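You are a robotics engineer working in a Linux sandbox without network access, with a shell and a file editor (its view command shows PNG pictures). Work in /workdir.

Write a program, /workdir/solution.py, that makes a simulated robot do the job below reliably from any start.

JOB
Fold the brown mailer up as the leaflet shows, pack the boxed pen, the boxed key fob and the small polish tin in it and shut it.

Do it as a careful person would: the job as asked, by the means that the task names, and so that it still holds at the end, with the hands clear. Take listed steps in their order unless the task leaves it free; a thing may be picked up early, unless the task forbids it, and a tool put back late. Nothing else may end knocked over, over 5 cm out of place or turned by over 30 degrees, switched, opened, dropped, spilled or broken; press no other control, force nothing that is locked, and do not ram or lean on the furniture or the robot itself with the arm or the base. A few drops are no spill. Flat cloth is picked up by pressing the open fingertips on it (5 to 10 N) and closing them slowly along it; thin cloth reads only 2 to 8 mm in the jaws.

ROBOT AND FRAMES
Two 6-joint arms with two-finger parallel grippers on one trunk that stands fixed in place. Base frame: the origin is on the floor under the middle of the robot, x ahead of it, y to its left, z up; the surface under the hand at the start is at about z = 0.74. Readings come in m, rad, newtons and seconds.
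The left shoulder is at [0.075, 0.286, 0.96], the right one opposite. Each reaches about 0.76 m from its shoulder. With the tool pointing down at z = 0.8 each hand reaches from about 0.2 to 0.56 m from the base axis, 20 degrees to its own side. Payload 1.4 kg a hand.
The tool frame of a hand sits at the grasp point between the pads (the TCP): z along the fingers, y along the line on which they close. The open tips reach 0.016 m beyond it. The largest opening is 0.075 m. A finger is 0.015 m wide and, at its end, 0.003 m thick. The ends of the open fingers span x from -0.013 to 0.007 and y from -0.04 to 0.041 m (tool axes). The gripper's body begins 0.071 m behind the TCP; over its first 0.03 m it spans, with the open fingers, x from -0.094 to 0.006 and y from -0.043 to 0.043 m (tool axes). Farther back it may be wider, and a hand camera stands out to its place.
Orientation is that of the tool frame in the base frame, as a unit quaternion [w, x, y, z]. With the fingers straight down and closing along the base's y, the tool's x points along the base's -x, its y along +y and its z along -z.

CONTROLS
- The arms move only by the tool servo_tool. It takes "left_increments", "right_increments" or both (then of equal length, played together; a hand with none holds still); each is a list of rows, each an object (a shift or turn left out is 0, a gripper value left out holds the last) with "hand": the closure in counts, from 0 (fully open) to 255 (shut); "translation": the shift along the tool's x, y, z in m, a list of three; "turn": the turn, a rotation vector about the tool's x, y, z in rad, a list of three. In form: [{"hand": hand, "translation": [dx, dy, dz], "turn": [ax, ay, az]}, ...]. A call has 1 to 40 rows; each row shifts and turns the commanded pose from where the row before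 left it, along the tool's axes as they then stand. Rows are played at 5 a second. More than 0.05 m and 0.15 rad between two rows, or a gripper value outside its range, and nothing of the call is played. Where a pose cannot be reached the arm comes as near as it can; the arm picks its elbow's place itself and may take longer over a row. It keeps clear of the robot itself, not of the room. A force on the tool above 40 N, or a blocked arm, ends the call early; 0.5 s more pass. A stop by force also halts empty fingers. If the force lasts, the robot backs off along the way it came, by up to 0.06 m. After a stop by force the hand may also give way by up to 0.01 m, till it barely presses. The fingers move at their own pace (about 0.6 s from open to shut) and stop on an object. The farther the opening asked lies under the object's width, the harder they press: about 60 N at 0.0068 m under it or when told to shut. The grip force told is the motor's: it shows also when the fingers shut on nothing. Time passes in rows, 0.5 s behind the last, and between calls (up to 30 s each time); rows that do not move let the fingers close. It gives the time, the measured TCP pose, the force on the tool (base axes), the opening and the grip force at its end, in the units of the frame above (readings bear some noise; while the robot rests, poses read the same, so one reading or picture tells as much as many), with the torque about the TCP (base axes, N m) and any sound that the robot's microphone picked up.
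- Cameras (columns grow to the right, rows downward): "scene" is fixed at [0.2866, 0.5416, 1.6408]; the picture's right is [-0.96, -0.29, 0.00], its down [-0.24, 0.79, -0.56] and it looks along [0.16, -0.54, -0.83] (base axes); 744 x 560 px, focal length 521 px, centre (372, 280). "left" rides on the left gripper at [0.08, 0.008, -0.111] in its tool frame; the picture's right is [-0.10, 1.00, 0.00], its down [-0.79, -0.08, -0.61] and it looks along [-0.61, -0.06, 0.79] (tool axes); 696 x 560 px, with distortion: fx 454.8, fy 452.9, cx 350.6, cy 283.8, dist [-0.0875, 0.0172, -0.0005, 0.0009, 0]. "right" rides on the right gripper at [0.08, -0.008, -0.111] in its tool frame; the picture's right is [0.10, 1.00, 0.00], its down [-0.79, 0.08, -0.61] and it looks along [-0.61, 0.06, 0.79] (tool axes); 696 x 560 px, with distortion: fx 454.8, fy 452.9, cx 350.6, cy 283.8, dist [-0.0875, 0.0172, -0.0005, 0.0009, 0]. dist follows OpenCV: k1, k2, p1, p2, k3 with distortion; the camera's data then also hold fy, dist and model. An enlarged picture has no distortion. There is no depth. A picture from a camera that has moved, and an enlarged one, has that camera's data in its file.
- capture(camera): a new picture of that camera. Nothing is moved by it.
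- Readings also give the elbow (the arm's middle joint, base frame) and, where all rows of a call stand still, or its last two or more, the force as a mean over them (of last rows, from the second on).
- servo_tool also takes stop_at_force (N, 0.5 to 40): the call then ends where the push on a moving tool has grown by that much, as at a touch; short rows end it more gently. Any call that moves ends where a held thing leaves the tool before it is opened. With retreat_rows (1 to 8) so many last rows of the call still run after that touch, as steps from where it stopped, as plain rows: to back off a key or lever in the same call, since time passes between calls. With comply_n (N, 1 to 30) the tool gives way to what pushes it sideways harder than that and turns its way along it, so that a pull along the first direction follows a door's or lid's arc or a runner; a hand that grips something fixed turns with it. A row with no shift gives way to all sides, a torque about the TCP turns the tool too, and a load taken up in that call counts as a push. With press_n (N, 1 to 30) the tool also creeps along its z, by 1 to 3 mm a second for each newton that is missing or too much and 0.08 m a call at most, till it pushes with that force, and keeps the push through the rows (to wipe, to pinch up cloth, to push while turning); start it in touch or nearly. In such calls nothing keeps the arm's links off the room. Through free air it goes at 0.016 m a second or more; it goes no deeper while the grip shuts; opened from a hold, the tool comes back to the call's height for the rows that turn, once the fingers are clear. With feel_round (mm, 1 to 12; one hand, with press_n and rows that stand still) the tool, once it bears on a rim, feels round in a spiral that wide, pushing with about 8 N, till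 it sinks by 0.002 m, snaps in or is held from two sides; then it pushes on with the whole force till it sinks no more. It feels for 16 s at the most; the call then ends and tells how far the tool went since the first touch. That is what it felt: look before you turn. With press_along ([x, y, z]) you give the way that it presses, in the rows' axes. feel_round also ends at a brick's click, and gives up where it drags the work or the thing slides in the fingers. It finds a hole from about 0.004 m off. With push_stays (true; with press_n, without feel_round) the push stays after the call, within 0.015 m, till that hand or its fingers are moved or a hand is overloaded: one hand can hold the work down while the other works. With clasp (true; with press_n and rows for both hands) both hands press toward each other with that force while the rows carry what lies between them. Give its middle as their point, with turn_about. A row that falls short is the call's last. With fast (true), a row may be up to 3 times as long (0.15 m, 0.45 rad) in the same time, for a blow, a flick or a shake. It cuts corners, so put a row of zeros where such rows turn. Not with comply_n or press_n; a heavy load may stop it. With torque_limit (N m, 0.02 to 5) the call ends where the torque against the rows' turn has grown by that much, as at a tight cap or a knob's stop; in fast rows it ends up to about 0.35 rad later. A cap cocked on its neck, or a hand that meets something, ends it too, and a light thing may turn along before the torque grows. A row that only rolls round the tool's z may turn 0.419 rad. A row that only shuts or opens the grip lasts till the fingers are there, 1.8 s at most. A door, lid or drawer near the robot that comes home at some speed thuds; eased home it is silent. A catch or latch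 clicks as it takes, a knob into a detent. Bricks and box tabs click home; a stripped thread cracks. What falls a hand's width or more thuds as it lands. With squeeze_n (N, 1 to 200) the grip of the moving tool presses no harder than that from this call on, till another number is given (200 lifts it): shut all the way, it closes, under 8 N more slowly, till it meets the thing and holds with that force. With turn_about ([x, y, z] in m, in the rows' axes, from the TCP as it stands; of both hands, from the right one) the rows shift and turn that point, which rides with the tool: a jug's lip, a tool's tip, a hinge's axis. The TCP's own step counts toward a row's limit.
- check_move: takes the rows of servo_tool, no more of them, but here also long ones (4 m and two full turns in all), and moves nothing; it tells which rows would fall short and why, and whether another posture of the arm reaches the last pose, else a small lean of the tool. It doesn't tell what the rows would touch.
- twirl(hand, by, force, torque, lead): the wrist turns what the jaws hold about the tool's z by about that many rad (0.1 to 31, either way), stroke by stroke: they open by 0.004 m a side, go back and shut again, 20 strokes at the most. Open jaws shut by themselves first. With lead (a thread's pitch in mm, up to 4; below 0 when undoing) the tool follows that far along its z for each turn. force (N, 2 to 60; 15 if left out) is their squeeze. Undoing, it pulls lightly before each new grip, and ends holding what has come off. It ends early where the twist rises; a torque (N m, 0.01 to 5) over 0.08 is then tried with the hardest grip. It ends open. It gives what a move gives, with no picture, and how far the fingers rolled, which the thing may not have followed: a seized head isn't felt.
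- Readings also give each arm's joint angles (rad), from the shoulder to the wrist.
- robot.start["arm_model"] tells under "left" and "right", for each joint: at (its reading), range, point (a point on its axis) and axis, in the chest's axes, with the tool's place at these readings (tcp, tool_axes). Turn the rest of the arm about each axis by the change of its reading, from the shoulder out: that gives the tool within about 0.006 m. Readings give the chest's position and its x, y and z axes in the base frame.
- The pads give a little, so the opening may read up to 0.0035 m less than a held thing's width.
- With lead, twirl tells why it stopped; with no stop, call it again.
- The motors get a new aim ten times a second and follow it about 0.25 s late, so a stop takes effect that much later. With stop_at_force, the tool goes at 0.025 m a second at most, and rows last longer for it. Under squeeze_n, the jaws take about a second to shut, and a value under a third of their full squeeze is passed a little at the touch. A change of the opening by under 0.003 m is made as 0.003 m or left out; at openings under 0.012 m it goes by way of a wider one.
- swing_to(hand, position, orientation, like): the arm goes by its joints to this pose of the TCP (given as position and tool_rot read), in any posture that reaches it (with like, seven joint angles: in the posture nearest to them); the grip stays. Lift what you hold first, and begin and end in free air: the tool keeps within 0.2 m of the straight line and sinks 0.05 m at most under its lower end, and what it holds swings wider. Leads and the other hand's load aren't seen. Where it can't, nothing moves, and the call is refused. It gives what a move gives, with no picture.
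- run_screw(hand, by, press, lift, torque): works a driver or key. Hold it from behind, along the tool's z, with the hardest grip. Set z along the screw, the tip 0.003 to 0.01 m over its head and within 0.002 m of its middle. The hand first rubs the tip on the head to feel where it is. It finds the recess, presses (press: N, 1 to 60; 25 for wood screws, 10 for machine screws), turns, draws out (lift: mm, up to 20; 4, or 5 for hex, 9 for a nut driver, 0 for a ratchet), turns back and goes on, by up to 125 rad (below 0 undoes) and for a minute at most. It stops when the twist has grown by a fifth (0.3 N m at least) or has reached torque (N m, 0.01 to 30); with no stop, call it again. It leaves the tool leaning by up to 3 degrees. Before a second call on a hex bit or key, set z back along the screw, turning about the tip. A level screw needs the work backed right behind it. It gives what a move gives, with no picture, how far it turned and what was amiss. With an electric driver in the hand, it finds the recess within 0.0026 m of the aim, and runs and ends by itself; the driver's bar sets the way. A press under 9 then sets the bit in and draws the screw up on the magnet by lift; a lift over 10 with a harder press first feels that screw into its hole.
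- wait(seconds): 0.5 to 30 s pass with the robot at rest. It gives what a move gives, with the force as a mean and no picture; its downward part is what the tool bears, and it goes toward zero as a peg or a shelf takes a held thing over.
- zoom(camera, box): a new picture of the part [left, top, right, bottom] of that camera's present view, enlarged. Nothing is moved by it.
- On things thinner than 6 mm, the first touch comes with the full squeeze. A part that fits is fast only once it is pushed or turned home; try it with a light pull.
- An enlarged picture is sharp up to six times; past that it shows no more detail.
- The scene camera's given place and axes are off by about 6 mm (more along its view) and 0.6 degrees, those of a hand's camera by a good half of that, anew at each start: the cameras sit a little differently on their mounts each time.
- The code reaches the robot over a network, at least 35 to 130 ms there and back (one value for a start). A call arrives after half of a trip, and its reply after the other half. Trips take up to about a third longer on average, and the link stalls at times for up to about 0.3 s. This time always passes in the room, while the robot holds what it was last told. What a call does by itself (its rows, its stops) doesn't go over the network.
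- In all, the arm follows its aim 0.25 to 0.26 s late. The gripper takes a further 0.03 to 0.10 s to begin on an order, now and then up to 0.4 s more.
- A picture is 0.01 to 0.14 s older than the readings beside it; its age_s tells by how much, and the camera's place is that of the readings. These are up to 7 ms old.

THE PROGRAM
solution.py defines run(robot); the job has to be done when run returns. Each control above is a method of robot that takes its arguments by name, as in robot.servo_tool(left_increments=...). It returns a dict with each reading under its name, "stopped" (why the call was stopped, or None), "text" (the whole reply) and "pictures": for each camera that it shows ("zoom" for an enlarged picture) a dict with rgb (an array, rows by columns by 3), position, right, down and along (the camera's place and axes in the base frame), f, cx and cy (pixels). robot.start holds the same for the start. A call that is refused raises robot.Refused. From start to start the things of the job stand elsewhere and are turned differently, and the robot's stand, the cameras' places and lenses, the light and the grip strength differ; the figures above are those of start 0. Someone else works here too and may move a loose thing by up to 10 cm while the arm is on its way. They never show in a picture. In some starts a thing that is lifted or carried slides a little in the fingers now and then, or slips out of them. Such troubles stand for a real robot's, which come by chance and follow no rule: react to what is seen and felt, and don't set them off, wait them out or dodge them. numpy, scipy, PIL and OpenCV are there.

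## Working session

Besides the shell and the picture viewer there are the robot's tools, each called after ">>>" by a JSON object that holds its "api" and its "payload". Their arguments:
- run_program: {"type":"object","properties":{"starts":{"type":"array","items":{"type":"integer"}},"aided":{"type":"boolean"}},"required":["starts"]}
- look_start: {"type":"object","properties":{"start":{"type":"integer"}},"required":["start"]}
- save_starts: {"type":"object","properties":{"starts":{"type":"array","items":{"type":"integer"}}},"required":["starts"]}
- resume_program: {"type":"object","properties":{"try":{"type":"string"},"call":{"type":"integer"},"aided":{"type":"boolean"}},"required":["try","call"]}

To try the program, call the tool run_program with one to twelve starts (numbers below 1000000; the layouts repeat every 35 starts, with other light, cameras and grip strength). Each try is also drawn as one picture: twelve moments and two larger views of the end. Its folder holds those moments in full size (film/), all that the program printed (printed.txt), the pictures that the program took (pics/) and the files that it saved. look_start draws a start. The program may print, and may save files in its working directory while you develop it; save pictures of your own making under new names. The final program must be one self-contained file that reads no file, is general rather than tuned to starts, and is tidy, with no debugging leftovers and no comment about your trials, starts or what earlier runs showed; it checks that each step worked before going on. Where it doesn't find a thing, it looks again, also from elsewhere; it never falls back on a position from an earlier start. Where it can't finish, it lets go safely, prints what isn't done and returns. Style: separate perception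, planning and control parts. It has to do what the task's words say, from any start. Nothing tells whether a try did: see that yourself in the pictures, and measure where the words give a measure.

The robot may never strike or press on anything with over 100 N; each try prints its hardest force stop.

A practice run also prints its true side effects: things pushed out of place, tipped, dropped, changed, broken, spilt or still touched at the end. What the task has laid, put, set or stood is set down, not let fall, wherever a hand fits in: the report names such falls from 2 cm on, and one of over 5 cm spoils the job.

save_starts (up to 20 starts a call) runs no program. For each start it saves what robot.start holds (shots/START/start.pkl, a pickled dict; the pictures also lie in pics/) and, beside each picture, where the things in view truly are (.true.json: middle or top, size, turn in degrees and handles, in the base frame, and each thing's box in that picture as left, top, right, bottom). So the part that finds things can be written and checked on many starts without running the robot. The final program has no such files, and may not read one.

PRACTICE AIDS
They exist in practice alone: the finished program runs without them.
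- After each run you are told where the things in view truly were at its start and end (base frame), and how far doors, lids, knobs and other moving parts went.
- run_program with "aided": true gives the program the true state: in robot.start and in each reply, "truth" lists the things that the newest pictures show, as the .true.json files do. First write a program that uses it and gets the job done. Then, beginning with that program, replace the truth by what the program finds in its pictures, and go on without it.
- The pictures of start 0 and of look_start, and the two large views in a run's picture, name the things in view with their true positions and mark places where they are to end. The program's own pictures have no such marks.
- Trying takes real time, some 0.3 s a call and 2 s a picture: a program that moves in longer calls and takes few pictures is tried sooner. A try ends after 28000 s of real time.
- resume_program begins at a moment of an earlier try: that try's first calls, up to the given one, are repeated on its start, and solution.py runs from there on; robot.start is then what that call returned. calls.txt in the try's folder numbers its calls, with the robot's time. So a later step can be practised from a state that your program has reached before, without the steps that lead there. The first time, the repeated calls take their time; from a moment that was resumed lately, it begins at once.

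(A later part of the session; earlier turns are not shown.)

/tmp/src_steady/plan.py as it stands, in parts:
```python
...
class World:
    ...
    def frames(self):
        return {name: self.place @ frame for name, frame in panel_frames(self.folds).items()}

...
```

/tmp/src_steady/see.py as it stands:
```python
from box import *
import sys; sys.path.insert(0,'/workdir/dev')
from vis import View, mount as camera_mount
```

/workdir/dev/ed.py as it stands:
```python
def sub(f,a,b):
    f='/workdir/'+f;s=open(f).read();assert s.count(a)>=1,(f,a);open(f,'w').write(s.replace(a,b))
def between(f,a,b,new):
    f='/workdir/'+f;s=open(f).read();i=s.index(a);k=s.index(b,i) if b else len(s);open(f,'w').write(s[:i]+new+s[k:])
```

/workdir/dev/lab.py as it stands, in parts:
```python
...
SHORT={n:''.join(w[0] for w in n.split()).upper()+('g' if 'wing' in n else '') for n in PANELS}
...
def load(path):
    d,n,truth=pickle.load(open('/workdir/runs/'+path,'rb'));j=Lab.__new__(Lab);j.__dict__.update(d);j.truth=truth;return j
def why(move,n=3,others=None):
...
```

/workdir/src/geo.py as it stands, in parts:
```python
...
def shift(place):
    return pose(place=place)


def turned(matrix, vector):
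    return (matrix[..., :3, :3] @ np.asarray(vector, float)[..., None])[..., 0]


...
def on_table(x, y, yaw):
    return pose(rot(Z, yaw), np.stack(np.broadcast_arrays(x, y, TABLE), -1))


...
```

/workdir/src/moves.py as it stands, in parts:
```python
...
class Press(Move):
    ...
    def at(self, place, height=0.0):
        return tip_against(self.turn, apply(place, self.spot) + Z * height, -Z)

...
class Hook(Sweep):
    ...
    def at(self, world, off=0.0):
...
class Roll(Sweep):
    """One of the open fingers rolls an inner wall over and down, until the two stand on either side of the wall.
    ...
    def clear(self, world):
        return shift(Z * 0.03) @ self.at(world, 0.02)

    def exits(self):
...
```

```bash
cd /workdir; cat src/ctl.py
```

```text
from moves import *
from see import *
# ======================================================================================================================
# Control of the arms
# ======================================================================================================================

LINK_MASSES = ((1, 0.9, 0.08, 1.09), (2, 0.8, 0.2, 1.27), (3, 0.47, 0.38, 1.3), (4, 0.4, 0.42, 1.284),
               (5, 0.7, 0.48, 1.28))
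PLAY = np.array([0.15, 0.11, 0.05, 0.04, 0.13, 0.14]) * DEG
DROOP = np.array([0, 0.003, 0.003, 0, 0, 0])


class Arm:
    """Turns true tool poses into commands for soft joints with friction, and readings into true tool poses."""
    contact = Z * TIP

    def __init__(self, hand, chain, reply):
        self.hand, self.chain, self.nominal = hand, chain, Chain(hand)
        self.mount, self.load, self.opening = camera_mount(hand), np.zeros(3), OPEN
        self.lead, self.slack = np.zeros(6), np.zeros(6)
        self.motors = np.delete(reply[f'{hand}_joint angles'], 2)
        self.read(reply)
        self.command, self.goal = self.reading, self.tool

    def read(self, reply):
        w, x, y, z = reply[f'{self.hand}_tool_rot']
        self.reading = pose(Rotation.from_quat([x, y, z, w]).as_matrix(), reply[f'{self.hand}_position'])
        self.width = reply[f'{self.hand}_width']
        motors = np.delete(reply[f'{self.hand}_joint angles'], 2)
        tool, weights = self.nominal.tool(motors), np.repeat([4, 0.8], 3)
        error = np.r_[self.reading[:3, 3] - tool[:3, 3], rotvec(self.reading[:3, :3] @ tool[:3, :3].T)]
        jacobian = self.nominal.jacobian(motors) * weights[:, None]
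        motors = motors + np.linalg.solve(jacobian.T @ jacobian + np.eye(6), jacobian.T @ (error * weights))
        moved = motors - self.motors
        self.slack = np.clip(self.slack + np.where(np.abs(moved) > 0.0015, moved / PLAY, 0), -1, 1)
        self.motors = motors

    def weight(self, joints):
        """Torque of the arm's own weight on each joint."""
        links, (points, directions) = self.nominal.links(joints), self.nominal.joint_lines(joints)
        torque = np.zeros(6)
        for k, mass, x, z in LINK_MASSES:
            levers = apply(links[k], [x, 0.3 * self.chain.sign, z]) - points[:k + 1]
            torque[:k + 1] -= 9.81 * mass * np.cross(directions[:k + 1], levers)[:, 2]
        return torque

    def friction(self, joints):
        """How far each joint's aim has to lead it before it moves."""
        return np.array([7, 2.3 * abs(self.weight(joints)[1]), 19, 14, 15, 15]) * 1e-3

    def effort(self, force, joints=None):
        return self.chain.effort(self.motors if joints is None else joints, force, self.contact)

    @property
    def joints(self):
        return self.motors + FLEX * (self.weight(self.motors) - self.effort(self.load)) - PLAY * self.slack

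    @property
    def tool(self):
        return self.chain.tool(self.joints)

    def spheres(self):
        return arm_spheres(self.chain, self.chain.solve(self.goal)[0], self.opening)

    def aims(self, path, forces):
        """Aims for the motors that take the tool along the path while it pushes with the forces."""
        aims, previous = [], self.chain.solve(self.goal)[0]
        for joints, force in zip(self.chain.solve(np.array(path))[0], forces):
            self.lead, previous = np.clip(self.lead + (joints - previous) / 0.002, -1, 1), joints
            aims.append(joints + self.lead * (self.friction(joints) + PLAY) - FLEX * self.weight(joints) - DROOP
                        + self.effort(force, joints) * (1 / GAINS + FLEX))
        self.goal, self.load = path[-1], np.array(forces[-1], float)
        return aims

    def felt(self):
        """The force with which the fingertips push, from how far the moving joints trail their aims."""
        friction = self.friction(self.motors)
        trailing = self.nominal.solve(self.command)[0] + DROOP - self.motors - self.slack * friction
        yielding = self.effort(np.eye(3)) / GAINS[:, None]
        return np.linalg.lstsq(yielding / friction[:, None], trailing / friction, rcond=None)[0]

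    def give(self, direction):
        """How far the fingertips yield along the direction for each newton."""
        return self.effort(direction) ** 2 @ (1 / GAINS + FLEX)

    def nudge(self):
        """An aim that takes each joint the rest of its way to the goal."""
        aim, friction = self.nominal.solve(self.command)[0], self.friction(self.motors)
        error = self.chain.solve(self.goal)[0] - self.joints
        way, off = np.sign(error), np.abs(error) > np.repeat([0.0015, 0.004], 3)
        still = self.motors + self.effort(self.load) / GAINS
        self.lead = np.where(off, way, self.lead)
        return np.where(off, still + way * np.maximum((aim - still) * way, 0.85 * friction) + 0.8 * error, aim)


class Body:
    """Both arms and the cameras."""

    def __init__(self, robot, world):
        self.robot, self.world = robot, world
        self.arms = {hand: Arm(hand, world.chains[hand], robot.start) for hand in HANDS}
        self.clicks = 0

    def call(self, name, **arguments):
        try:
            return getattr(self.robot, name)(**arguments)
        except self.robot.Refused as refusal:
            raise Trouble(f'{name} was refused: {refusal}') from refusal

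    def drive(self, name, **arguments):
        reply = self.call(name, **arguments)
        for arm in self.arms.values():
            arm.read(reply)
        self.clicks += str(reply.get('heard', '')).count('click')
        return reply

    def send(self, aims, widths=(), **options):
        """Play lists of motor aims and of openings, all equally long, by hand."""
        widths, steps = dict(widths), {hand: [] for hand in aims}
        previous = {hand: self.arms[hand].nominal.solve(self.arms[hand].command)[0] for hand in aims}
        for k in range(len(next(iter(aims.values())))):
            aim = {hand: np.clip(aims[hand][k], LOWEST + 0.005, HIGHEST - 0.005) for hand in aims}
            for parts in range(1, 40):
                tools = {hand: self.arms[hand].nominal.tool(np.linspace(previous[hand], aim[hand], parts + 1))
                         for hand in aims}
                if all(np.all(np.less(gap(*pair), (0.048, 0.145))) for way in tools.values() for pair in zip(way, way[1:])):
                    break
            for hand in aims:
                steps[hand] += [(tool, widths[hand][k] if hand in widths else None) for tool in tools[hand][1:]]
            previous = aim
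        for first in range(0, len(next(iter(steps.values()))), 40):
            rows = {f'{hand}_increments': [self.row(self.arms[hand], *step) for step in steps[hand][first:first + 40]]
                    for hand in aims}
            reply = self.drive('servo_tool', **rows, **options)
            short = [f'{key}: {value}' for key, value in reply.items() if 'out of reach' in key]
            if reply['stopped'] or short:
                for hand in aims:
                    self.regain(hand)
                raise Trouble(reply['stopped'] or short[0])

    @staticmethod
    def row(arm, tool, width):
        step, arm.command = untwist(inv(arm.command) @ tool), tool
        row = {'translation': step[:3].tolist(), 'turn': step[3:].tolist()}
        if width is not None:
            row['hand'], arm.opening = int(round(255 * (1 - width / OPEN))), width
        return row

    def regain(self, hand):
        """After a call that ended early, make the commanded pose a known one again."""
        arm = self.arms[hand]
        arm.command = arm.reading
        x, y, z, w = Rotation.from_matrix(arm.command[:3, :3]).as_quat()
        with suppress(Trouble):
            self.drive('swing_to', hand=hand, position=arm.command[:3, 3].tolist(), orientation=[w, x, y, z])
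        arm.load, arm.lead = np.zeros(3), np.zeros(6)
        arm.goal = arm.tool

    def follow(self, hand, path, force=(0, 0, 0), width=None, **options):
        """Move through the poses, one a row; force and width are one value or one for each pose."""
        aims = self.arms[hand].aims(path, np.broadcast_to(force, (len(path), 3)))
        self.send({hand: aims}, {} if width is None else {hand: np.broadcast_to(width, len(path))}, **options)

    def go(self, hand, *tools, step=0.01, **options):
        self.follow(hand, line(self.arms[hand].goal, tools, step), **options)

    def bear(self, hand, force):
        """Change the tool's push gradually."""
        arm = self.arms[hand]
        self.follow(hand, [arm.goal] * 3, np.linspace(arm.load, force, 4)[1:])

    def grip(self, hand, width, **options):
        arm = self.arms[hand]
        self.follow(hand, [arm.goal] * 4, arm.load, width, **options)

    def pinch(self, hand, squeeze):
        """Shut the fingers with that force."""
        arm = self.arms[hand]
        self.follow(hand, [arm.goal] * 6, arm.load, 0, squeeze_n=squeeze)
        arm.opening = arm.width

    def settle(self, hand, tolerance=0.0015, tries=3):
        arm = self.arms[hand]
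        for _ in range(tries):
            if gap(arm.tool @ shift(Z * TIP), arm.goal @ shift(Z * TIP))[0] > tolerance:
                self.send({hand: [arm.nudge()]})

    def travel(self, hand, tool, width=None):
        """Go to a pose through free air."""
        arm = self.arms[hand]
        width = arm.opening if width is None else width
        start, goal = arm.chain.solve(np.array([arm.goal, tool]))[0]
        legs = route(self.world, hand, start, goal, max(width, arm.opening), self.arms[OTHER[hand]].spheres())
        joints = np.concatenate([np.r_[leg[:-2:2], leg[-2:]] for leg in legs])
        self.follow(hand, list(arm.chain.tool(joints)), width=width)

    def look(self, camera):
        return View(self.call('capture', camera=camera)['pictures'][camera])

    def zoom(self, camera, box):
        return View(self.call('zoom', camera=camera, box=[int(edge) for edge in box])['pictures']['zoom'])
```

```bash
cd /workdir; cat src/job.py src/see.py; cat dev/lab.py dev/dry.py
```

```text
from ctl import *
from vis import find_blank, fit_flat, find_tips, fit_mount
# ======================================================================================================================
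# The job
# ======================================================================================================================

PARKED = {'left': pose(rot(Z, 0.9) @ rot(Y, -0.3) @ axes(-Z, -X), [0.29, 0.58, 0.97]),
          'right': pose(rot(Z, -0.2) @ rot(Y, -0.3) @ axes(-Z, -X), [0.36, -0.4, 0.97])}


def fit_chain(chain, mount, sightings):
    """Joint offsets and base pose that best explain where the camera was seen to be."""
    spread = np.repeat([0.015, 0.05, 0.012, 0.008], 3)
    joints, cameras, weights = map(np.array, zip(*sightings))

    def misfit(values):
        chain.offset = values[:6] * spread[:6]
        chain.base = shift(chain.points[0]) @ twist(values[6:] * spread[6:]) @ shift(-chain.points[0])
        errors = inv(cameras) @ chain.tool(joints) @ mount
        errors = np.c_[errors[:, :3, 3], rotvec(errors[:, :3, :3])]
        return np.r_[values, (weights @ errors[..., None]).ravel()]

    return misfit(least_squares(misfit, np.zeros(12), loss='soft_l1', f_scale=2, max_nfev=30).x)[12:].reshape(-1, 6)


class Job:
    def __init__(self, robot):
        self.world = World()
        self.body = Body(robot, self.world)
        self.arms = self.body.arms

    def park(self, hand):
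        self.body.travel(hand, PARKED[hand])

    def calibrate(self, hand):
        arm, place = self.arms[hand], self.world.place
        options = [ranked(Gaze(hand, self.world, apply(place, [x, y * SIGN[hand], 0]), arm.mount, OPEN, steepest=45),
                          self.arms[OTHER[hand]].spheres())
                   for x, y in ((0, 0.1), (0.12, 0.06), (0, -0.05))]
        tools = np.concatenate([gaze.tools[merits > 0.8] for gaze, merits in options])
        joints = arm.chain.solve(tools)[0] * [1.5, 1.5, 1.5, 1, 1, 0.6]
        chosen = [np.linalg.norm(joints - joints.mean(0), axis=1).argmin()]
        while len(chosen) < 7:
            chosen.append(np.linalg.norm(joints[:, None] - joints[chosen], axis=2).min(1).argmax())
        views, postures = [], []
        for k in sorted(chosen, key=lambda k: joints[k, 5]):
            self.body.travel(hand, tools[k], OPEN)
            views.append(self.body.look(hand))
            postures.append(arm.joints)
        arm.mount = fit_mount(views[0], find_tips(views, hand), hand)
        for coarse in (True, False):
            sightings, info = [], []
            for view, joints in zip(views, postures):
                camera, weight, _, count, share = fit_flat(view, inv(place) @ arm.chain.tool(joints) @ arm.mount, coarse,
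                                                           (14, 9, 6, 4, 3, 3) if coarse else (8, 5, 3, 3))
                info.append((count, round(float(share), 2)))
                if count > 50 and share > 0.6:
                    spread = np.linalg.inv(weight + np.eye(6)) + np.diag(np.repeat([0.0007, 0.002], 3) ** 2)
                    sightings.append((joints, place @ camera, np.linalg.cholesky(np.linalg.inv(spread)).T))
            errors = fit_chain(arm.chain, arm.mount, sightings)
        print(hand, info, np.linalg.norm(errors, axis=1), arm.chain.offset / DEG)
        arm.goal = arm.tool
        self.park(hand)

    holder = None

    def make_room(self, move):
        """Park the other arm if it is in the way of the move."""
        other = OTHER[move.hand]
        if apart(move.swept(), self.arms[other].spheres()).min() < 0.015:
            self.park(other)

    def press(self, press, force, raised=0.0):
        """Press the mailer on the table, where it may be raised so far."""
        body, hand, place = self.body, press.hand, press.worlds[0].place
        body.travel(hand, shift(Z * raised) @ press.clear(place), 0)
        body.go(hand, press.at(place, raised + 0.006))
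        body.settle(hand, 0.003, 1)
        body.go(hand, press.at(place, -0.001), step=0.003)
        body.bear(hand, -Z * force)

    def lift_off(self, hand):
        lifted = shift(Z * 0.01) @ self.arms[hand].goal
        self.body.bear(hand, np.zeros(3))
        self.body.go(hand, lifted, lifted @ shift(-Z * 0.04))

    def let_go(self):
        holder, self.holder = self.holder, None
        if holder:
            self.lift_off(holder.hand)

    def drag(self, goal):
        self.let_go()
        presses = drag_presses(self.world, goal)
        for press in presses.values():
            self.tell(press)
            self.make_room(press)
            self.press(press, 5)
        start = self.world.place
        count = int(max(gap(start @ shift(Y * y), goal @ shift(Y * y))[0] for y in (-0.2, 0.2)) / 0.008) + 4
        aims = {}
        for hand, press in presses.items():
            path = [press.at(place, -0.001) for place in places_between(start, goal, count)]
            pull = 2 * unit(path[-1][:3, 3] - path[0][:3, 3]) - 5 * Z
            aims[hand] = self.arms[hand].aims(path + path[-1:], [pull] * count + [-5 * Z])
        self.body.send(aims)
        self.world.place = goal
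        for hand in HANDS:
            self.lift_off(hand)

    def brace(self, options):
        """Choose among the moves, and hold the mailer for it unless the present hold will do."""
        if self.holder:
            hand = self.holder.hand
            held, contact = self.holder.swept()[:2], self.holder.stations()[1].contact
            usable = [move for move, spots in options if move.hand != hand and tuple(self.holder.spot[:2]) in spots
                      and min(world.clearance(held[1], *contact) for world in move.worlds()) > 0.006]
            move, quality = best(usable, held)
            if move and quality - self.holder.strain(move) > 0.3:
                return move
        pairs = [best_pair(move, Press(OTHER[move.hand], move.worlds(), spots)) for move, spots in options]
        move, holder, quality = max(pairs, key=lambda pair: pair[2])
        if move is None:
            raise Trouble(f'no way to fold the {options[0][0].name}')
        self.let_go()
        self.tell(holder, quality)
        self.make_room(holder)
        self.press(holder, HOLDING)
        self.holder = holder
        return move

    def crease(self, name, moves, least, aim):
        """Bend a panel until it stays at the least angle or more."""
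        peak = aim / KEPT_SHARE + ELASTIC
        for _ in range(7):
            if self.world.folds[name] >= least:
                return
            move = self.brace(moves(self.world, name, peak))
            self.tell(move)
            self.fold(move)
            self.sync(move.hand)
            if move.end == peak:
                peak = min(peak + max(aim - self.world.folds[name] - 2, 0) / KEPT_SHARE, peak + 20, 178)
        raise Trouble(f'the {name} does not stay folded')

    def prop_front(self):
        """Give the front wall a first bend, so that a finger can get behind it."""
        body, world, level = self.body, self.world, self.world.place
        self.let_go()
        rock, prop, holder = rocking_moves(world)
        for move in (rock, prop, holder):
            self.tell(move)
        self.make_room(rock)
        self.engage(rock)
        self.sweep(rock)
        world.place = prop.lifted.place
        body.travel(prop.hand, prop.clear(prop.world), prop.width)
        body.go(prop.hand, prop.at(prop.world, 0.015), prop.at(prop.world))
        body.settle(prop.hand)
        self.note('under', prop)
        self.withdraw(rock, rock.end)
        world.place = rocked(rock.world, 10).place
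        self.press(holder, HOLDING, 0.015)
        world.place, self.holder = level, holder
        self.note('pressed', prop)
        body.bear(prop.hand, prop.push(prop.start))
        self.withdraw(prop, self.sweep(prop))

    def sweep(self, move):
        """Follow the panel's arc in stages; returns the angle at which the finger stopped."""
        arm, angles = self.arms[move.hand], [move.start]
        while (left := abs(move.end - angles[-1])) > 1e-6:
            angles.append(angles[-1] + move.way * min(0.008 / np.linalg.norm(move.lever(angles[-1])) / DEG, 6, left))
        for stage in np.array_split(angles[1:], len(angles) // (16 if move.on_table else 6) + 1):
            self.body.follow(move.hand, [move.at(move.loaded(angle)) for angle in stage], [move.push(angle) for angle in stage])
            error = apply(arm.tool, Z * TIP) - apply(arm.goal, Z * TIP)
            self.note('stage', move)
            if isinstance(move, Hook) and error @ move.inward(stage[-1]) > 0.012 or np.linalg.norm(error) > 0.028:
                return stage[-1]
            ahead = move.ahead(stage[-1])
            missing = -(error @ ahead) / arm.give(ahead)
            move.stiffer = np.clip(move.stiffer + 0.7 * missing / move.resistance(stage[-1]), 0.5, 2.2)
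        if move.end > 100:
            self.body.settle(move.hand, 0.003, 2)
            self.note('settled', move)
        return move.end

    def engage(self, move):
        """Bring the finger to the panel."""
        body, hand = self.body, move.hand
        body.travel(hand, move.clear(move.world), move.width)
        near, there = move.at(move.world, 0.015), move.at(move.world)
        if move.on_table:
            body.go(hand, shift(Z * 0.005) @ near)
            body.settle(hand)
            body.go(hand, shift(-Z * 0.002) @ near, step=0.003)
            body.bear(hand, -2 * Z)
            body.go(hand, shift(-Z * 0.002) @ there, step=0.003, force=-2 * Z)
            body.bear(hand, move.push(move.start) - Z)
        else:
            body.go(hand, near)
            body.settle(hand, 0.002, 2)
            body.go(hand, there, step=0.004)
            body.bear(hand, move.push(move.start))
        self.note('in', move)

    def withdraw(self, move, peak):
        """Let the panel spring back, and take the finger away."""
        shares, rest = np.linspace(0, 1, 9)[1:], move.relaxed(peak)
        self.body.follow(move.hand, [move.at(move.relaxed(peak, share)) for share in shares],
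                         [move.push(peak) * (1 - share) ** 2 for share in shares])
        self.body.go(move.hand, move.at(rest, 0.016), move.clear(rest))
        self.world.folds = rest.folds
        self.note('off', move)

    def fold(self, move):
        self.engage(move)
        self.withdraw(move, self.sweep(move))

    def plan(self, move):
        """The best candidate of the move that keeps clear of the other arm where it is."""
        move, _ = best([move], self.arms[OTHER[move.hand]].spheres())
        self.tell(move)
        return move

    def tug(self, hand, wall, meanwhile):
        """Hold a wall upright by its ear while the other hand does something."""
        body = self.body
        move = self.plan(Tug(hand, self.world, wall))
        body.travel(hand, move.clear(move.world), move.width)
        body.settle(hand, 0.003, 1)
        body.go(hand, move.at(move.world))
        body.pinch(hand, 20)
        self.note('grasp %.4f' % self.arms[hand].width, move)
        body.bear(hand, -6 * Z)
        angles = np.linspace(move.start, move.end, 8)
        body.follow(hand, [move.at(move.loaded(angle)) for angle in angles], [move.push(angle) for angle in angles])
        self.note('drawn', move)
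        meanwhile()
        body.bear(hand, np.zeros(3))
        body.grip(hand, move.width, squeeze_n=200)
        body.go(hand, move.clear(move.loaded(move.end)))
        self.sync(hand)
        self.note('off', move)

    def roll(self, move):
        """Roll an inner wall over the ears and pinch the double wall."""
        body, side, arm = self.body, move.hand, self.arms[move.hand]

        def pinch():
            body.go(side, move.astride(), step=0.005)
            body.pinch(side, 30)
            self.note('pinch %.4f' % arm.width, move)

        self.engage(move)
        if self.sweep(move) != move.end:
            raise Trouble(f'the {side} inner wall is stuck')
        pinch()
        self.world.folds = move.loaded(270).folds
        for _ in range(4):
            if arm.width < 0.0105:
                return
            self.let_go()
            self.sync()
            self.tug(OTHER[side], min(('front wall', 'back wall'), key=self.world.folds.get), pinch)
        raise Trouble(f'the {side} inner wall does not go down')

    def lock(self, move):
        """Press the pinched double wall down until its tabs click into the floor."""
        body, side, arm = self.body, move.hand, self.arms[move.hand]
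        clicks, arm.contact = body.clicks, HEEL
        for force in LOCKING:
            body.pinch(side, 5)
            body.go(side, move.astride(-0.002), step=0.003)
            body.bear(side, move.thrust * force)
            self.note('press %d %.4f' % (force, arm.width), move)
            body.grip(side, 0.014)
            self.note('loose', move)
            body.bear(side, np.zeros(3))
            if body.clicks > clicks:
                break
            body.go(side, move.astride(0.003), step=0.003)
            body.pinch(side, 30)
            self.note('again %.4f' % arm.width, move)
        arm.contact = Z * TIP
        if body.clicks == clicks:
            raise Trouble(f'the tabs of the {side} wall do not click')
from box import *
import sys; sys.path.insert(0,'/workdir/dev')
from vis import View, mount as camera_mount
import sys,pickle,traceback,functools,time
sys.path.insert(0,'/workdir/src');sys.path.insert(0,'/workdir/dev')
from job import *
np.set_printoptions(precision=1,suppress=True,linewidth=220)
SHORT={n:''.join(w[0] for w in n.split()).upper()+('g' if 'wing' in n else '') for n in PANELS}
JOBS=[];MID={n:np.r_[(p.outline.max(0)+p.outline.min(0))/2,CARD/2] for n,p in PANELS.items()}
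class Spy:
    "counts calls and keeps the truth"
    def __init__(s,robot,n=0,truth=None):
        s.robot=robot;s.n=n;s.truth=truth or {};s.start=robot.start;s.Refused=robot.Refused;s.note(robot.start)
    def note(s,r):
        s.clock=r.get('clock',s.__dict__.get('clock',0));s.fresh=set()
        for t in r.get('truth') or []: k=t['name'].replace('brown mailer ','');s.truth[k]=t;s.fresh.add(k)
        hid=[n for n in PANELS if n not in s.fresh and n!='floor' and s.fresh&set(carried(n))]
        if hid and 'brown mailer' in s.fresh:
            m=s.truth['brown mailer'];P=pose(rot(Z,(m['yaw']+90)*DEG),np.array(m['centre'])-[0,0,CARD/2]);F={n:s.truth.get(n,{}).get('now',0) for n in PANELS}
            def f(x):
                fr=panel_frames({**F,**dict(zip(hid,x))})
                return np.r_[np.ravel([apply(P@fr[n],MID[n])-s.truth[n]['centre'] for n in s.fresh&PANELS.keys()])*1e3,(x-[F[n] for n in hid])*.01]
            for n,a in zip(hid,least_squares(f,[F[n]+1. for n in hid]).x): s.truth.setdefault(n,{})['now']=a
    def __getattr__(s,name):
        def f(**kw):
            s.n+=1;r=getattr(s.robot,name)(**kw);s.note(r);s.last=r
            for ln in str(r.get('text','')).split('\n'):
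                if any(k in ln.lower() for k in ('sound','click','heard','microphone','thud')): print('   SOUND',s.n,ln[:200],'|',r.get('heard'))
            for k,v in r.items():
                if v and ('out of reach' in k or k=='stopped'): print('   !!',s.n,k,str(v)[:300])
            return r
        return f
class Lab(Job):
    @property
    def spy(s): return s.body.robot
    def tplace(s):
        t=s.spy.truth['brown mailer'];return on_table(*t['centre'][:2],(t['yaw']+90)*DEG)
    def state(s):
        t=s.spy.truth;m=t['brown mailer']
        return '(%.3f %.3f %.3f y%d t%d) '%(*m['centre'],m['yaw']+90,m['tilt'])+' '.join('%s%s%.0f'%(SHORT[n],'=' if n in s.spy.fresh else '~',t[n]['now']) for n in PANELS if n in t and abs(t[n]['now'])>1.5)
    def note(s,tag,move=None):
        e=''
        if move is not None:
            a=s.arms[move.hand];e=s.world.place[:3,:3].T@(apply(a.tool,Z*TIP)-apply(a.goal,Z*TIP))*1e3
            e='%s F%s k%.1f'%(e,s.world.place[:3,:3].T@a.felt(),getattr(move,'stiffer',0))
        print(' ',tag,s.spy.n,'%.0fs'%s.spy.clock,e,s.state())
    def sync(s,cam='scene'):
        if cam: s.body.look(cam)
        if cam!='scene': s.body.look('scene')
        t=s.spy.truth
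        for n in PANELS:
            if n in t: s.world.folds[n]=t[n]['now']
        P=s.tplace();D=inv(s.world.place)@P@s.fix
        if np.abs(D[:2,3]).max()>.0015 or abs(heading(D))>1.1*DEG: s.world.place=P@s.fix
        if 'order board' in t:
            b=t['order board'];s.world.things['board']=Slab.block(on_table(*b['centre'][:2],b['yaw']*DEG),.13,.25,.036)
    def begin(s):
        JOBS.append(s)
        v=View(s.spy.start['pictures']['scene']);s.world.place=M=find_blank(v)[0]
        s.world.things['leaflet']=backdrop(s.world)
        for h in HANDS: s.park(h)
        s.world.place=s.tplace();s.fix=np.eye(4)
        Pc=apply(inv(v.T)@M,[.09,0,0]);c=v.px(Pc);r=v.f[0]*.28/Pc[2]
        v=s.body.zoom('scene',np.clip([c[0]-r*1.33,c[1]-r,c[0]+r*1.33,c[1]+r],0,[v.w,v.h,v.w,v.h]))
        s.sync()
        for h in HANDS: s.calibrate(h)
        s.sync();print(s.spy.truth.keys()-PANELS.keys())
    def save(s,name):
        spy=s.spy;s.body.robot=None;pickle.dump((s.__dict__,spy.n,spy.truth),open(f'ck_{name}.pkl','wb'));s.body.robot=spy;print('CK',name,spy.n)
    def tell(s,m,merit=None):
        if m is None: print('NO MOVE');raise Trouble('no move')
        R=s.world.place[:3,:3].T@m.turn
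        print(type(m).__name__,m.hand,getattr(m,'name',''),'%.0f'%getattr(m,'end',0),'z',R[:,2]*10,'x',R[:,0]*10,'spot',m.spot*1e3,'f%.2f'%np.linalg.norm(getattr(m,'follow',0)),'' if merit is None else '%.2f'%merit)
def restore(robot,path,cls=Lab):
    d,n,truth=pickle.load(open('/workdir/runs/'+path,'rb'));j=cls.__new__(cls);j.__dict__.update(d);j.body.robot=Spy(robot,n,truth);j.body.__dict__.setdefault('clicks',0);JOBS.append(j);return j
def quiet(f):
    @functools.wraps(f)
    def g(robot):
        out=sys.stdout;sys.stdout=open('log.txt','w',buffering=1);t=time.time()
        try: f(robot)
        except Exception as e:
            for j in JOBS[-1:]: j.save('fail')
            print(''.join(traceback.format_exception(e)[-4:])[-900:]);out.write('EXC '+repr(e)[:200]+'\n')
        finally: print('real %.0f'%(time.time()-t));sys.stdout=out
    return g
def load(path):
    d,n,truth=pickle.load(open('/workdir/runs/'+path,'rb'));j=Lab.__new__(Lab);j.__dict__.update(d);j.truth=truth;return j
def why(move,n=3,others=None):
    "the limiting item of the best candidates"
    h=move.hand;st=move.stations();ch=st[0].world.chains[h];sol=[ch.solve(s.tools) for s in st];mg=np.min([m for q,m in sol],0)
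    me=rate(h,st,others);print('cands',len(mg),'reachable',(mg>.05).sum(),'ok',(me>GOOD_ENOUGH).sum())
    for k in np.argsort(-np.where(mg>.05,2+me,mg))[:n]:
        items=[]
        for i,s in enumerate(st):
            sp=s.spheres(h,k);touch,reach=s.contact+((),.02)[len(s.contact):]
            D={name:sl.distance(sp)-RADII for name,sl in s.world.slabs().items()};D['table']=sp[:,2]-TABLE-RADII;D['stand']=STAND.distance(sp)-RADII+(DEPTHS<-.5)
            for name,d in D.items():
                if name in touch: d=np.where(DEPTHS>TIP-reach,d+1,d)
                items.append((d.min(),i,name,DEPTHS[d.argmin()]))
        R=st[-1].world.place[:3,:3].T@st[0].tools[k][:3,:3];w=min(items)
        print('  merit %.2f margin %.2f z'%(me[k],mg[k]),R[:,2]*10,'x',R[:,0]*10,'%.4f st%d %s depth %.3f'%w)
"runs solution.run against an ideal robot, to catch errors before a real try"
import sys,os,numpy as np,pickle;sys.path.insert(0,'/workdir');sys.path.insert(0,'/workdir/dev')
os.makedirs('/tmp/dry',exist_ok=True);os.chdir('/tmp/dry')
import lab;from lab import *
class R:
    start={};Refused=KeyError
def send(s,aims,widths=(),**o):
    s.robot.n+=1;s.robot.clock+=.5+.2*len(next(iter(aims.values())))
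    for h in aims:
        a=s.arms[h]
        if h in dict(widths): a.opening=a.width=dict(widths)[h][-1]
        m=min(a.chain.solve(a.goal)[1],1)
        if m<0: print('UNREACH',h,m)
def send2(s,*a,**k):
    send(s,*a,**k);s.clicks+=1
Body.send=send2;Arm.tool=property(lambda s:s.goal);Body.look=lambda s,c:None;Body.drive=lambda s,*a,**k:{}
Lab.sync=lambda s,*a,**k:None;Lab.note=lambda s,*a,**k:None
import solution;solution.run(R());print(open('log.txt').read()[-int(sys.argv[1]) if len(sys.argv)>1 else -2500:])
```

```bash
cd /workdir; cat dev/vis.py; cat last.sh; cat dev/layouts.py; python3 dev/layouts.py; cat /tmp/t.py; ls runs | tail -5; ls runs/074_start17
```

```text
import numpy as np,cv2
from kin import *
from model import *
FLAT_P,FLAT_N=flat_edges()
class View:
    def __init__(s,pic):
        s.T=pose(np.linalg.svd(np.c_[pic['right'],pic['down'],pic['along']])[0]@np.linalg.svd(np.c_[pic['right'],pic['down'],pic['along']])[2],pic['position'])
        s.f=np.array([pic['f'],pic.get('fy',pic['f'])]);s.c=np.array([pic['cx'],pic['cy']])-.5
        rgb=np.ascontiguousarray(pic['rgb'])
        s.valid=np.ones(rgb.shape[:2],np.uint8)
        if pic.get('dist') is not None and np.any(pic['dist']):
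            K=np.array([[s.f[0],0,s.c[0]],[0,s.f[1],s.c[1]],[0,0,1]])
            rgb=cv2.undistort(rgb,K,np.asarray(pic['dist'],float))
        s.rgb=rgb;s.h,s.w=rgb.shape[:2]
        x=cv2.GaussianBlur(rgb.astype(np.float32),(0,0),.8);s.x=x
        s.F=x[...,0]-x[...,2]
        g=cv2.GaussianBlur(x,(0,0),1.2)
        dark=((g.max(2)<110)&(g[...,0]-g[...,2]<.16*g.max(2)+4)).astype(np.uint8)
        s.dark=cv2.morphologyEx(dark,cv2.MORPH_OPEN,np.ones((9,9),np.uint8))
        s.hidden=cv2.dilate(s.dark,np.ones((11,11),np.uint8))
        s.hidden[:3]=s.hidden[-3:]=1;s.hidden[:,:3]=s.hidden[:,-3:]=1
    def px(s,Pc): return Pc[...,:2]/np.maximum(Pc[...,2:],1e-3)*s.f+s.c
    def at(s,img,p,border=0):
        p=np.asarray(p,np.float32);sh=p.shape[:-1]
        if p.ndim==2: p=p[None]
        o=cv2.remap(img,p[...,0].copy(),p[...,1].copy(),cv2.INTER_LINEAR,borderMode=cv2.BORDER_CONSTANT,borderValue=border)
        return o.reshape(sh+img.shape[2:])
def small(x): return pose(rot(x[3:6]),x[:3])
def fit_flat(v,C,coarse=True,ranges=(14,9,6,4,3,3),sig=(.012,.08)):
    """C: camera pose in the blank's frame; returns the refined pose, information, rms, count"""
    C0=C.copy()
    if coarse:
        Fb=cv2.GaussianBlur(np.where(v.dark>0,0,v.F).astype(np.float32),(0,0),4);ok=1-cv2.dilate(v.dark,np.ones((21,21),np.uint8))
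        gx=np.clip(cv2.Sobel(Fb,cv2.CV_32F,1,0)/8,-5,5)*ok;gy=np.clip(cv2.Sobel(Fb,cv2.CV_32F,0,1)/8,-5,5)*ok
        best=(-1e9,C)
        sh=np.arange(-72,73,4);S=np.stack(np.meshgrid(sh,sh),-1).reshape(-1,1,2)
        for roll in np.radians([-6,-4,-2,0,2,4,6]):
            Cr=C0@pose(rz(roll));Pc=app(inv(Cr),FLAT_P);p=v.px(Pc);n=v.px(app(inv(Cr),FLAT_P+FLAT_N*1e-3))-p
            k=(Pc[:,2]>.03)&(p[:,0]>-40)&(p[:,0]<v.w+40)&(p[:,1]>-40)&(p[:,1]<v.h+40)
            p=p[k];n=n[k]/np.linalg.norm(n[k],axis=1)[:,None]
            sc=-(v.at(gx,p+S)*n[:,0]+v.at(gy,p+S)*n[:,1]).sum(1);i=sc.argmax()
            if sc[i]>best[0]: best=(sc[i],Cr@pose(rot([S[i,0,1]/v.f[1],-S[i,0,0]/v.f[0],0])))
        C=best[1]
    W0=np.diag([1/sig[0]**2]*3+[1/sig[1]**2]*3)
    tang=np.c_[-FLAT_N[:,1],FLAT_N[:,0],FLAT_N[:,2]]
    for rg in ranges:
        Pc=app(inv(C),FLAT_P);p=v.px(Pc);t=v.px(app(inv(C),FLAT_P+tang*1e-3))-p
        n=np.c_[t[:,1],-t[:,0]];n/=np.linalg.norm(n,axis=1)[:,None]+1e-9
        n*=np.sign(((v.px(app(inv(C),FLAT_P+FLAT_N*1e-3))-p)*n).sum(1))[:,None]
        k=(Pc[:,2]>.03)&(v.at(v.hidden,p,1)==0)
        if k.sum()<12: return C,np.zeros((6,6)),9,0,0
        Pc=Pc[k];p=p[k];n=n[k]
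        d=np.arange(-rg-1,rg+1.01,.5);q=p[:,None]+d[None,:,None]*n[:,None]
        f=v.at(v.F,q);g=(f[:,:-4]-f[:,4:])*(v.at(v.hidden,q,1)[:,2:-2]==0);d=d[2:-2]
        i=np.clip((g*np.exp(-.5*(d/(rg*1.2))**2)).argmax(1),1,len(d)-2);r=np.arange(len(i))
        a,b,c=g[r,i-1],g[r,i],g[r,i+1];off=d[i]+.5*np.clip(.5*(a-c)/np.minimum(a-2*b+c,-1e-6),-1,1)
        good=b>8
        z=Pc[:,2];J3=np.c_[n[:,0]*v.f[0]/z,n[:,1]*v.f[1]/z,-(n[:,0]*v.f[0]*Pc[:,0]+n[:,1]*v.f[1]*Pc[:,1])/z**2]
        J=np.c_[-J3,np.cross(J3,Pc)]
        D=inv(C0)@C;x0=np.r_[D[:3,3],rotvec(D[:3,:3])];x=np.zeros(6)
        for it in range(6):
            e=off-J@x;w=good/(1+(e/max(rg/4,.7))**2)**2/max(rg/3,1)**2/2
            Hh=J.T@(J*w[:,None]);x=np.linalg.solve(Hh+W0,J.T@(w*off)-W0@x0)
        C=C@small(x)
    e=off-J@x;inl=good&(np.abs(e)<1.5)
    return C,Hh,float(np.sqrt(np.mean(e[inl]**2))) if inl.any() else 9,int(inl.sum()),inl.mean()
def draw_flat(v,C):
    im=v.rgb.copy();Pc=app(inv(C),FLAT_P)
    for p in v.px(Pc[Pc[:,2]>.02]): cv2.circle(im,tuple(int(round(a*8)) for a in np.clip(p,-9e3,9e3)),10,(0,255,255),-1,cv2.LINE_AA,3)
    return im
def mount(h):
    g=1 if h=='left' else -1
    z=unit([-.6092,-.0595*g,.7908]);x=unit([-.0975*g,.9952,0])
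    return pose(frame(z,x=x),[.0805,.0078*g,-.111])
APEX=np.array([.0068,.0388,.0145])
def find_tips(views,h):
    """pixel places of the two open fingertips"""
    v=views[0];g=np.mean([w.x.max(2) for w in views],0);out=[]
    for s in(-1,1):
        p=v.px(app(inv(mount(h)),APEX*[1,s,1])).round().astype(int)
        roi=g[p[1]-40:p[1]+110,p[0]-70:p[0]+70]
        body=np.median(roi[120:145,70+s*30-5:70+s*30+5]);bg=np.median(roi[:12])
        if bg<body*1.4: return None
        m=(roi<(body+bg)/2).astype(np.uint8);m=cv2.morphologyEx(m,cv2.MORPH_OPEN,np.ones((3,3),np.uint8))
        n,lab=cv2.connectedComponents(m);k=lab[135,70+s*30]
        if k==0: return None
        m=lab==k;top=np.nonzero(m.any(1))[0][0]
        if top<3: return None
        x0=int(np.nonzero(m[top:top+3])[1].mean())
        if not 12<x0<128: return None
        sub=roi[top-3:top+6,x0-11:x0+12];bg=np.median(roi[max(top-7,0):top-2,x0-11:x0+12]);body=roi[top+5:top+9,x0-3:x0+4].min()
        a=np.clip((bg-sub)/(bg-body)*1.3-.15,0,1);wd=a.sum(1)
        cum=np.r_[0,np.cumsum(wd)];y=np.interp(12,cum,np.arange(len(cum)))-.5-2.3
        if not 25<cum[-1]<90: return None
        r=int(round(y+2));x=(a[max(r-1,0):r+2].sum(0)*np.arange(23)).sum()/a[max(r-1,0):r+2].sum()
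        out.append([p[0]-70+x0-11+x,p[1]-40+top-3+y])
    return np.array(out)
def fit_mount(v,tips,h):
    X=mount(h);P=APEX*[[1,-1,1],[1,1,1]];sg=np.r_[[.003]*3,[.005]*3];x=np.zeros(6)
    f=lambda x:(v.px(app(inv(X@small(x*sg)),P))-tips).ravel()/.5
    for _ in range(3):
        e=f(x);J=np.array([(f(x+1e-3*d)-e)/1e-3 for d in np.eye(6)]).T
        x=x-np.linalg.solve(J.T@J+np.eye(6),J.T@e+x)
    return X@small(x*sg)
def plane_pose(x,y,yaw): return pose(rz(yaw),[x,y,TABLE])
def find_blank(v,C=None):
    """search the table top for the flat blank; returns its pose"""
    C=v.T if C is None else C
    s=.005;X,Y=np.meshgrid(np.arange(-.15,1.05,s),np.arange(-.55,.95,s),indexing='ij')
    p=v.px(app(inv(C),np.stack([X,Y,0*X+TABLE+TH],-1)))
    x=v.at(cv2.GaussianBlur(v.x,(0,0),1.),p);c=(x[...,0]-x[...,2])/(x.sum(2)+30)
    ok=(x.sum(2)>120)
    n=150;best=(-1e9,)
    gx=np.clip(cv2.Sobel(c,cv2.CV_32F,0,1),-.2,.2);gy=np.clip(cv2.Sobel(c,cv2.CV_32F,1,0),-.2,.2)
    ok=cv2.erode(ok.astype(np.uint8),np.ones((3,3)));gx=cv2.GaussianBlur(gx*ok,(0,0),1);gy=cv2.GaussianBlur(gy*ok,(0,0),1)
    for a in np.radians(np.arange(-90,91,2.)):
        R=rz(a);P=np.round(FLAT_P@R.T/s).astype(int)+n//2;N=FLAT_N@R.T
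        tx=np.zeros((n,n),np.float32);ty=tx.copy();np.add.at(tx,(P[:,0],P[:,1]),-N[:,0]);np.add.at(ty,(P[:,0],P[:,1]),-N[:,1])
        sc=cv2.matchTemplate(gx,tx,cv2.TM_CCORR)+cv2.matchTemplate(gy,ty,cv2.TM_CCORR);i,j=np.unravel_index(sc.argmax(),sc.shape)
        if sc[i,j]>best[0]: best=(sc[i,j],plane_pose(X[i+n//2,0],Y[0,j+n//2],a))
    return best[1],best[0]
#!/bin/bash
d=$(ls -d /workdir/runs/* | tail -1); echo $d; cat $d/log.txt
import sys,json,glob;sys.path.insert(0,'/workdir/dev')
from lab import *
def layout(n):
    t={}
    for f in glob.glob(f'/workdir/shots/{n}/pics/*.true.json'):
        d=json.load(open(f));d=d if isinstance(d,list) else d.get('things',d)
        for e in d: t[e['name']]=e
    return t
if __name__=='__main__':
  for n in range(23):
    t=layout(n);m=t['brown mailer'];b=t.get('order board')
    w=World();w.place=on_table(*m['centre'][:2],(m['yaw']+90)*DEG)
    s='%2d m %.2f %.2f %3d far %.2f'%(n,*m['centre'][:2],m['yaw']+90,outline_of(w)[:,0].max())
    if b:
        C=apply(on_table(*b['centre'][:2],b['yaw']*DEG),[(x,y,0) for x in(-.065,.065) for y in(-.125,.125)]);k=C[:,1].argmax()
        s+='  board %.2f %.2f %4d  x %.2f..%.2f  leftmost %.2f %.2f'%(*b['centre'][:2],b['yaw'],C[:,0].min(),C[:,0].max(),*C[k,:2])
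    print(s)
 0 m 0.34 0.15 -17 far 0.66
 1 m 0.49 0.28   3 far 0.80
 2 m 0.33 0.16  19 far 0.65
 3 m 0.41 0.23  31 far 0.71
 4 m 0.36 0.26  12 far 0.68
 5 m 0.37 0.10  12 far 0.69
 6 m 0.38 0.27 -33 far 0.68
 7 m 0.44 0.24 -24 far 0.76
 8 m 0.41 0.24 -20 far 0.73
 9 m 0.39 0.12  27 far 0.70
10 m 0.47 0.27 -14 far 0.79  board 0.54 -0.09  -76  x 0.40..0.68  leftmost 0.65 0.00
11 m 0.36 0.24  -8 far 0.69  board 0.42 -0.15   64  x 0.28..0.56  leftmost 0.34 -0.04
12 m 0.37 0.26 -31 far 0.68
13 m 0.41 0.25  10 far 0.73
14 m 0.38 0.24  16 far 0.71
15 m 0.41 0.17 -20 far 0.73
16 m 0.39 0.24  23 far 0.71
17 m 0.34 0.09  21 far 0.66  board 0.36 -0.27 -139  x 0.23..0.50  leftmost 0.33 -0.13
18 m 0.43 0.18 -21 far 0.75
19 m 0.42 0.20 -25 far 0.73
20 m 0.33 0.14 -35 far 0.63  board 0.39 -0.22  -84  x 0.26..0.52  leftmost 0.51 -0.14
21 m 0.45 0.24   0 far 0.76  board 0.49 -0.22   28  x 0.37..0.61  leftmost 0.49 -0.08
22 m 0.36 0.38 -19 far 0.68  board 0.50 -0.11  130  x 0.36..0.63  leftmost 0.55 0.02
import sys;sys.path.insert(0,'/workdir/dev')
from lab import *
for p in ('073_start17/ck_pressed.pkl','071_start17/ck_pressed.pkl','070_start17/ck_fail.pkl'):
    j=load(p);a=j.arms['left']
    for name,T in (('cmd',a.command),):
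        sp=hand_spheres(T,.01);d=STAND.distance(sp)-RADII[:len(sp)];print(p,name,d.min()*1e3,sp[d.argmin()]*1e3)
j=load('070_start17/ck_astride.pkl');a=j.arms['left'];P=j.world.place
for f in (16,20,24):
    T=a.nominal.tool(a.aims([shift(-Z*.008)@j.arms['left'].goal if f==16 else a.goal],[-Z*f])[0]);sp=hand_spheres(T,.01);d=STAND.distance(sp)-RADII[:len(sp)];print(f,d.min()*1e3,sp[d.argmin()]*1e3)
j=load('073_start17/ck_pressed.pkl');a=j.arms['left']
T=aimed_for(a.chain,a.goal,-32*Z,np.array([.006,0,-.071]));sp=hand_spheres(T,.01);d=STAND.distance(sp)-RADII[:len(sp)];print(d.min()*1e3,sp[d.argmin()]*1e3, hand_spheres(a.goal,.01)[-1]*1e3)
070_start17
071_start17
072_start17
073_start17
074_start17
calls.txt
ck_fail.pkl
ck_one.pkl
ck_pinched.pkl
ck_sides.pkl
film
film.png
log.txt
pics
printed.txt
solution.py
```

View /workdir/start0/pics/000_scene.png

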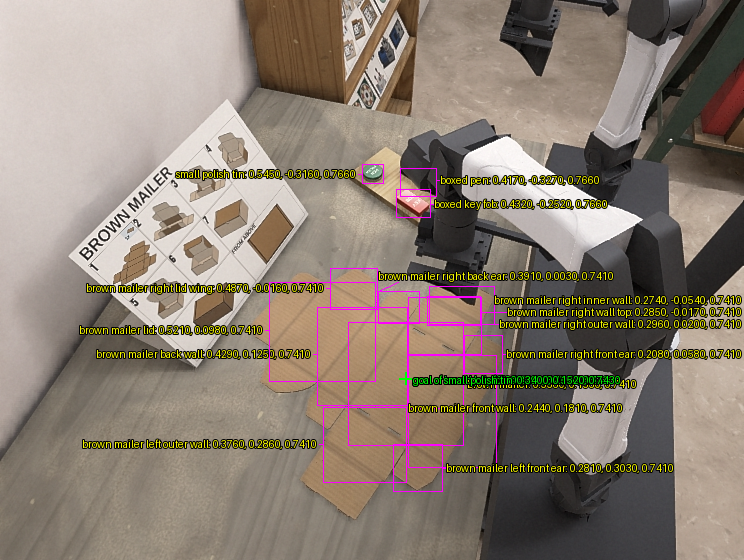

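```bash
cd /workdir; cat > /tmp/t.py <<'E'
import sys;sys.path.insert(0,'/workdir/dev')
from lab import *
j=load('074_start17/ck_one.pkl');w=j.world
print({SHORT[k]:round(v) for k,v in w.folds.items()})
for pl in [(.45,.14,3),(.46,.14,0),(.47,.12,0),(.45,.2,0),(.47,.2,5),(.45,.1,-10)]:
    ww=w.but(on_table(pl[0],pl[1],pl[2]*DEG));print(pl)
    why(Roll('left',ww),2)
E
python3 /tmp/t.py
```

```text
{'F': 0, 'FW': 87, 'BW': 86, 'L': 8, 'TF': 0, 'LFE': 86, 'LBE': 82, 'LLWg': 1, 'LOW': 40, 'LWT': 1, 'LIW': 1, 'RFE': 90, 'RBE': 90, 'RLWg': 0, 'ROW': 90, 'RWT': 91, 'RIW': 90}
(0.45, 0.14, 3)
cands 18 reachable 18 ok 0
  merit -0.07 margin 0.58 z [ 6.7 -0.7 -7.4] x [-7.4  0.8 -6.7] -0.0010 st10 left inner wall depth 0.013
  merit -0.07 margin 0.54 z [ 6.7 -0.7 -7.4] x [-7.4  0.8 -6.7] -0.0010 st10 left inner wall depth 0.013
(0.46, 0.14, 0)
cands 18 reachable 18 ok 0
  merit -0.07 margin 0.60 z [ 6.7 -0.7 -7.4] x [-7.4  0.8 -6.7] -0.0010 st10 left inner wall depth 0.013
  merit -0.07 margin 0.64 z [ 6.7 -0.7 -7.4] x [-7.4  0.8 -6.7] -0.0010 st10 left inner wall depth 0.013
(0.47, 0.12, 0)
cands 18 reachable 18 ok 0
  merit -0.07 margin 0.66 z [ 6.7 -0.7 -7.4] x [-7.4  0.8 -6.7] -0.0010 st10 left inner wall depth 0.013
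  merit -0.07 margin 0.70 z [ 6.7 -0.7 -7.4] x [-7.4  0.8 -6.7] -0.0010 st10 left inner wall depth 0.013
(0.45, 0.2, 0)
cands 18 reachable 18 ok 0
  merit -0.07 margin 0.54 z [ 6.7 -0.7 -7.4] x [-7.4  0.8 -6.7] -0.0010 st10 left inner wall depth 0.013
  merit -0.07 margin 0.58 z [ 6.7 -0.7 -7.4] x [-7.4  0.8 -6.7] -0.0010 st10 left inner wall depth 0.013
(0.47, 0.2, 5)
cands 18 reachable 18 ok 0
  merit -0.07 margin 0.59 z [ 6.7 -0.7 -7.4] x [-7.4  0.8 -6.7] -0.0010 st10 left inner wall depth 0.013
  merit -0.07 margin 0.63 z [ 6.7 -0.7 -7.4] x [-7.4  0.8 -6.7] -0.0010 st10 left inner wall depth 0.013
(0.45, 0.1, -10)
cands 18 reachable 18 ok 0
  merit -0.07 margin 0.66 z [ 6.7 -0.7 -7.4] x [-7.4  0.8 -6.7] -0.0010 st10 left inner wall depth 0.013
  merit -0.07 margin 0.71 z [ 6.7 -0.7 -7.4] x [-7.4  0.8 -6.7] -0.0010 st10 left inner wall depth 0.013
```

View /workdir/runs/074_start17/film.png

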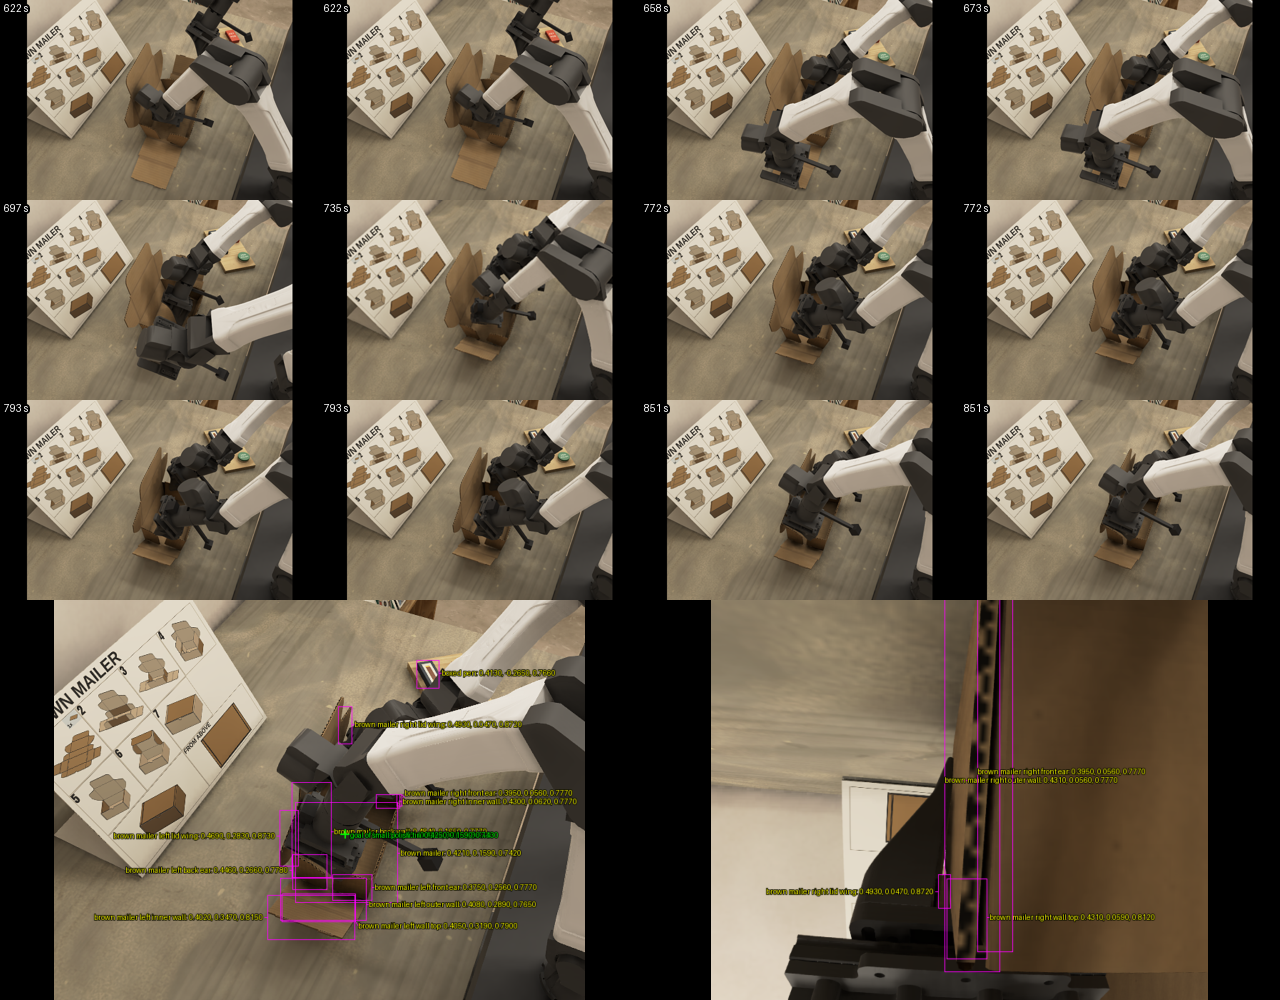

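```bash
cd /workdir; python3 - <<'E'
import sys;sys.path.insert(0,'dev')
from ed import *
sub('src/moves.py',"""        return shift(Z * 0.03) @ self.at(world, 0.02)
""","""        return shift(turned(world.frames()[self.carrier], Y * SIGN[self.hand] * 0.035)) @ self.at(world, 0.018)
""")
E
python3 dev/dry.py
```

```text
CK moved 501
Roll left left outer wall 228 z [ 7.1  0.  -7.1] x [-7.1 -0.  -7.1] spot [ 15. 228.   0.] f0.00 
CK pinched2 514
CK tray 526
real 1
```

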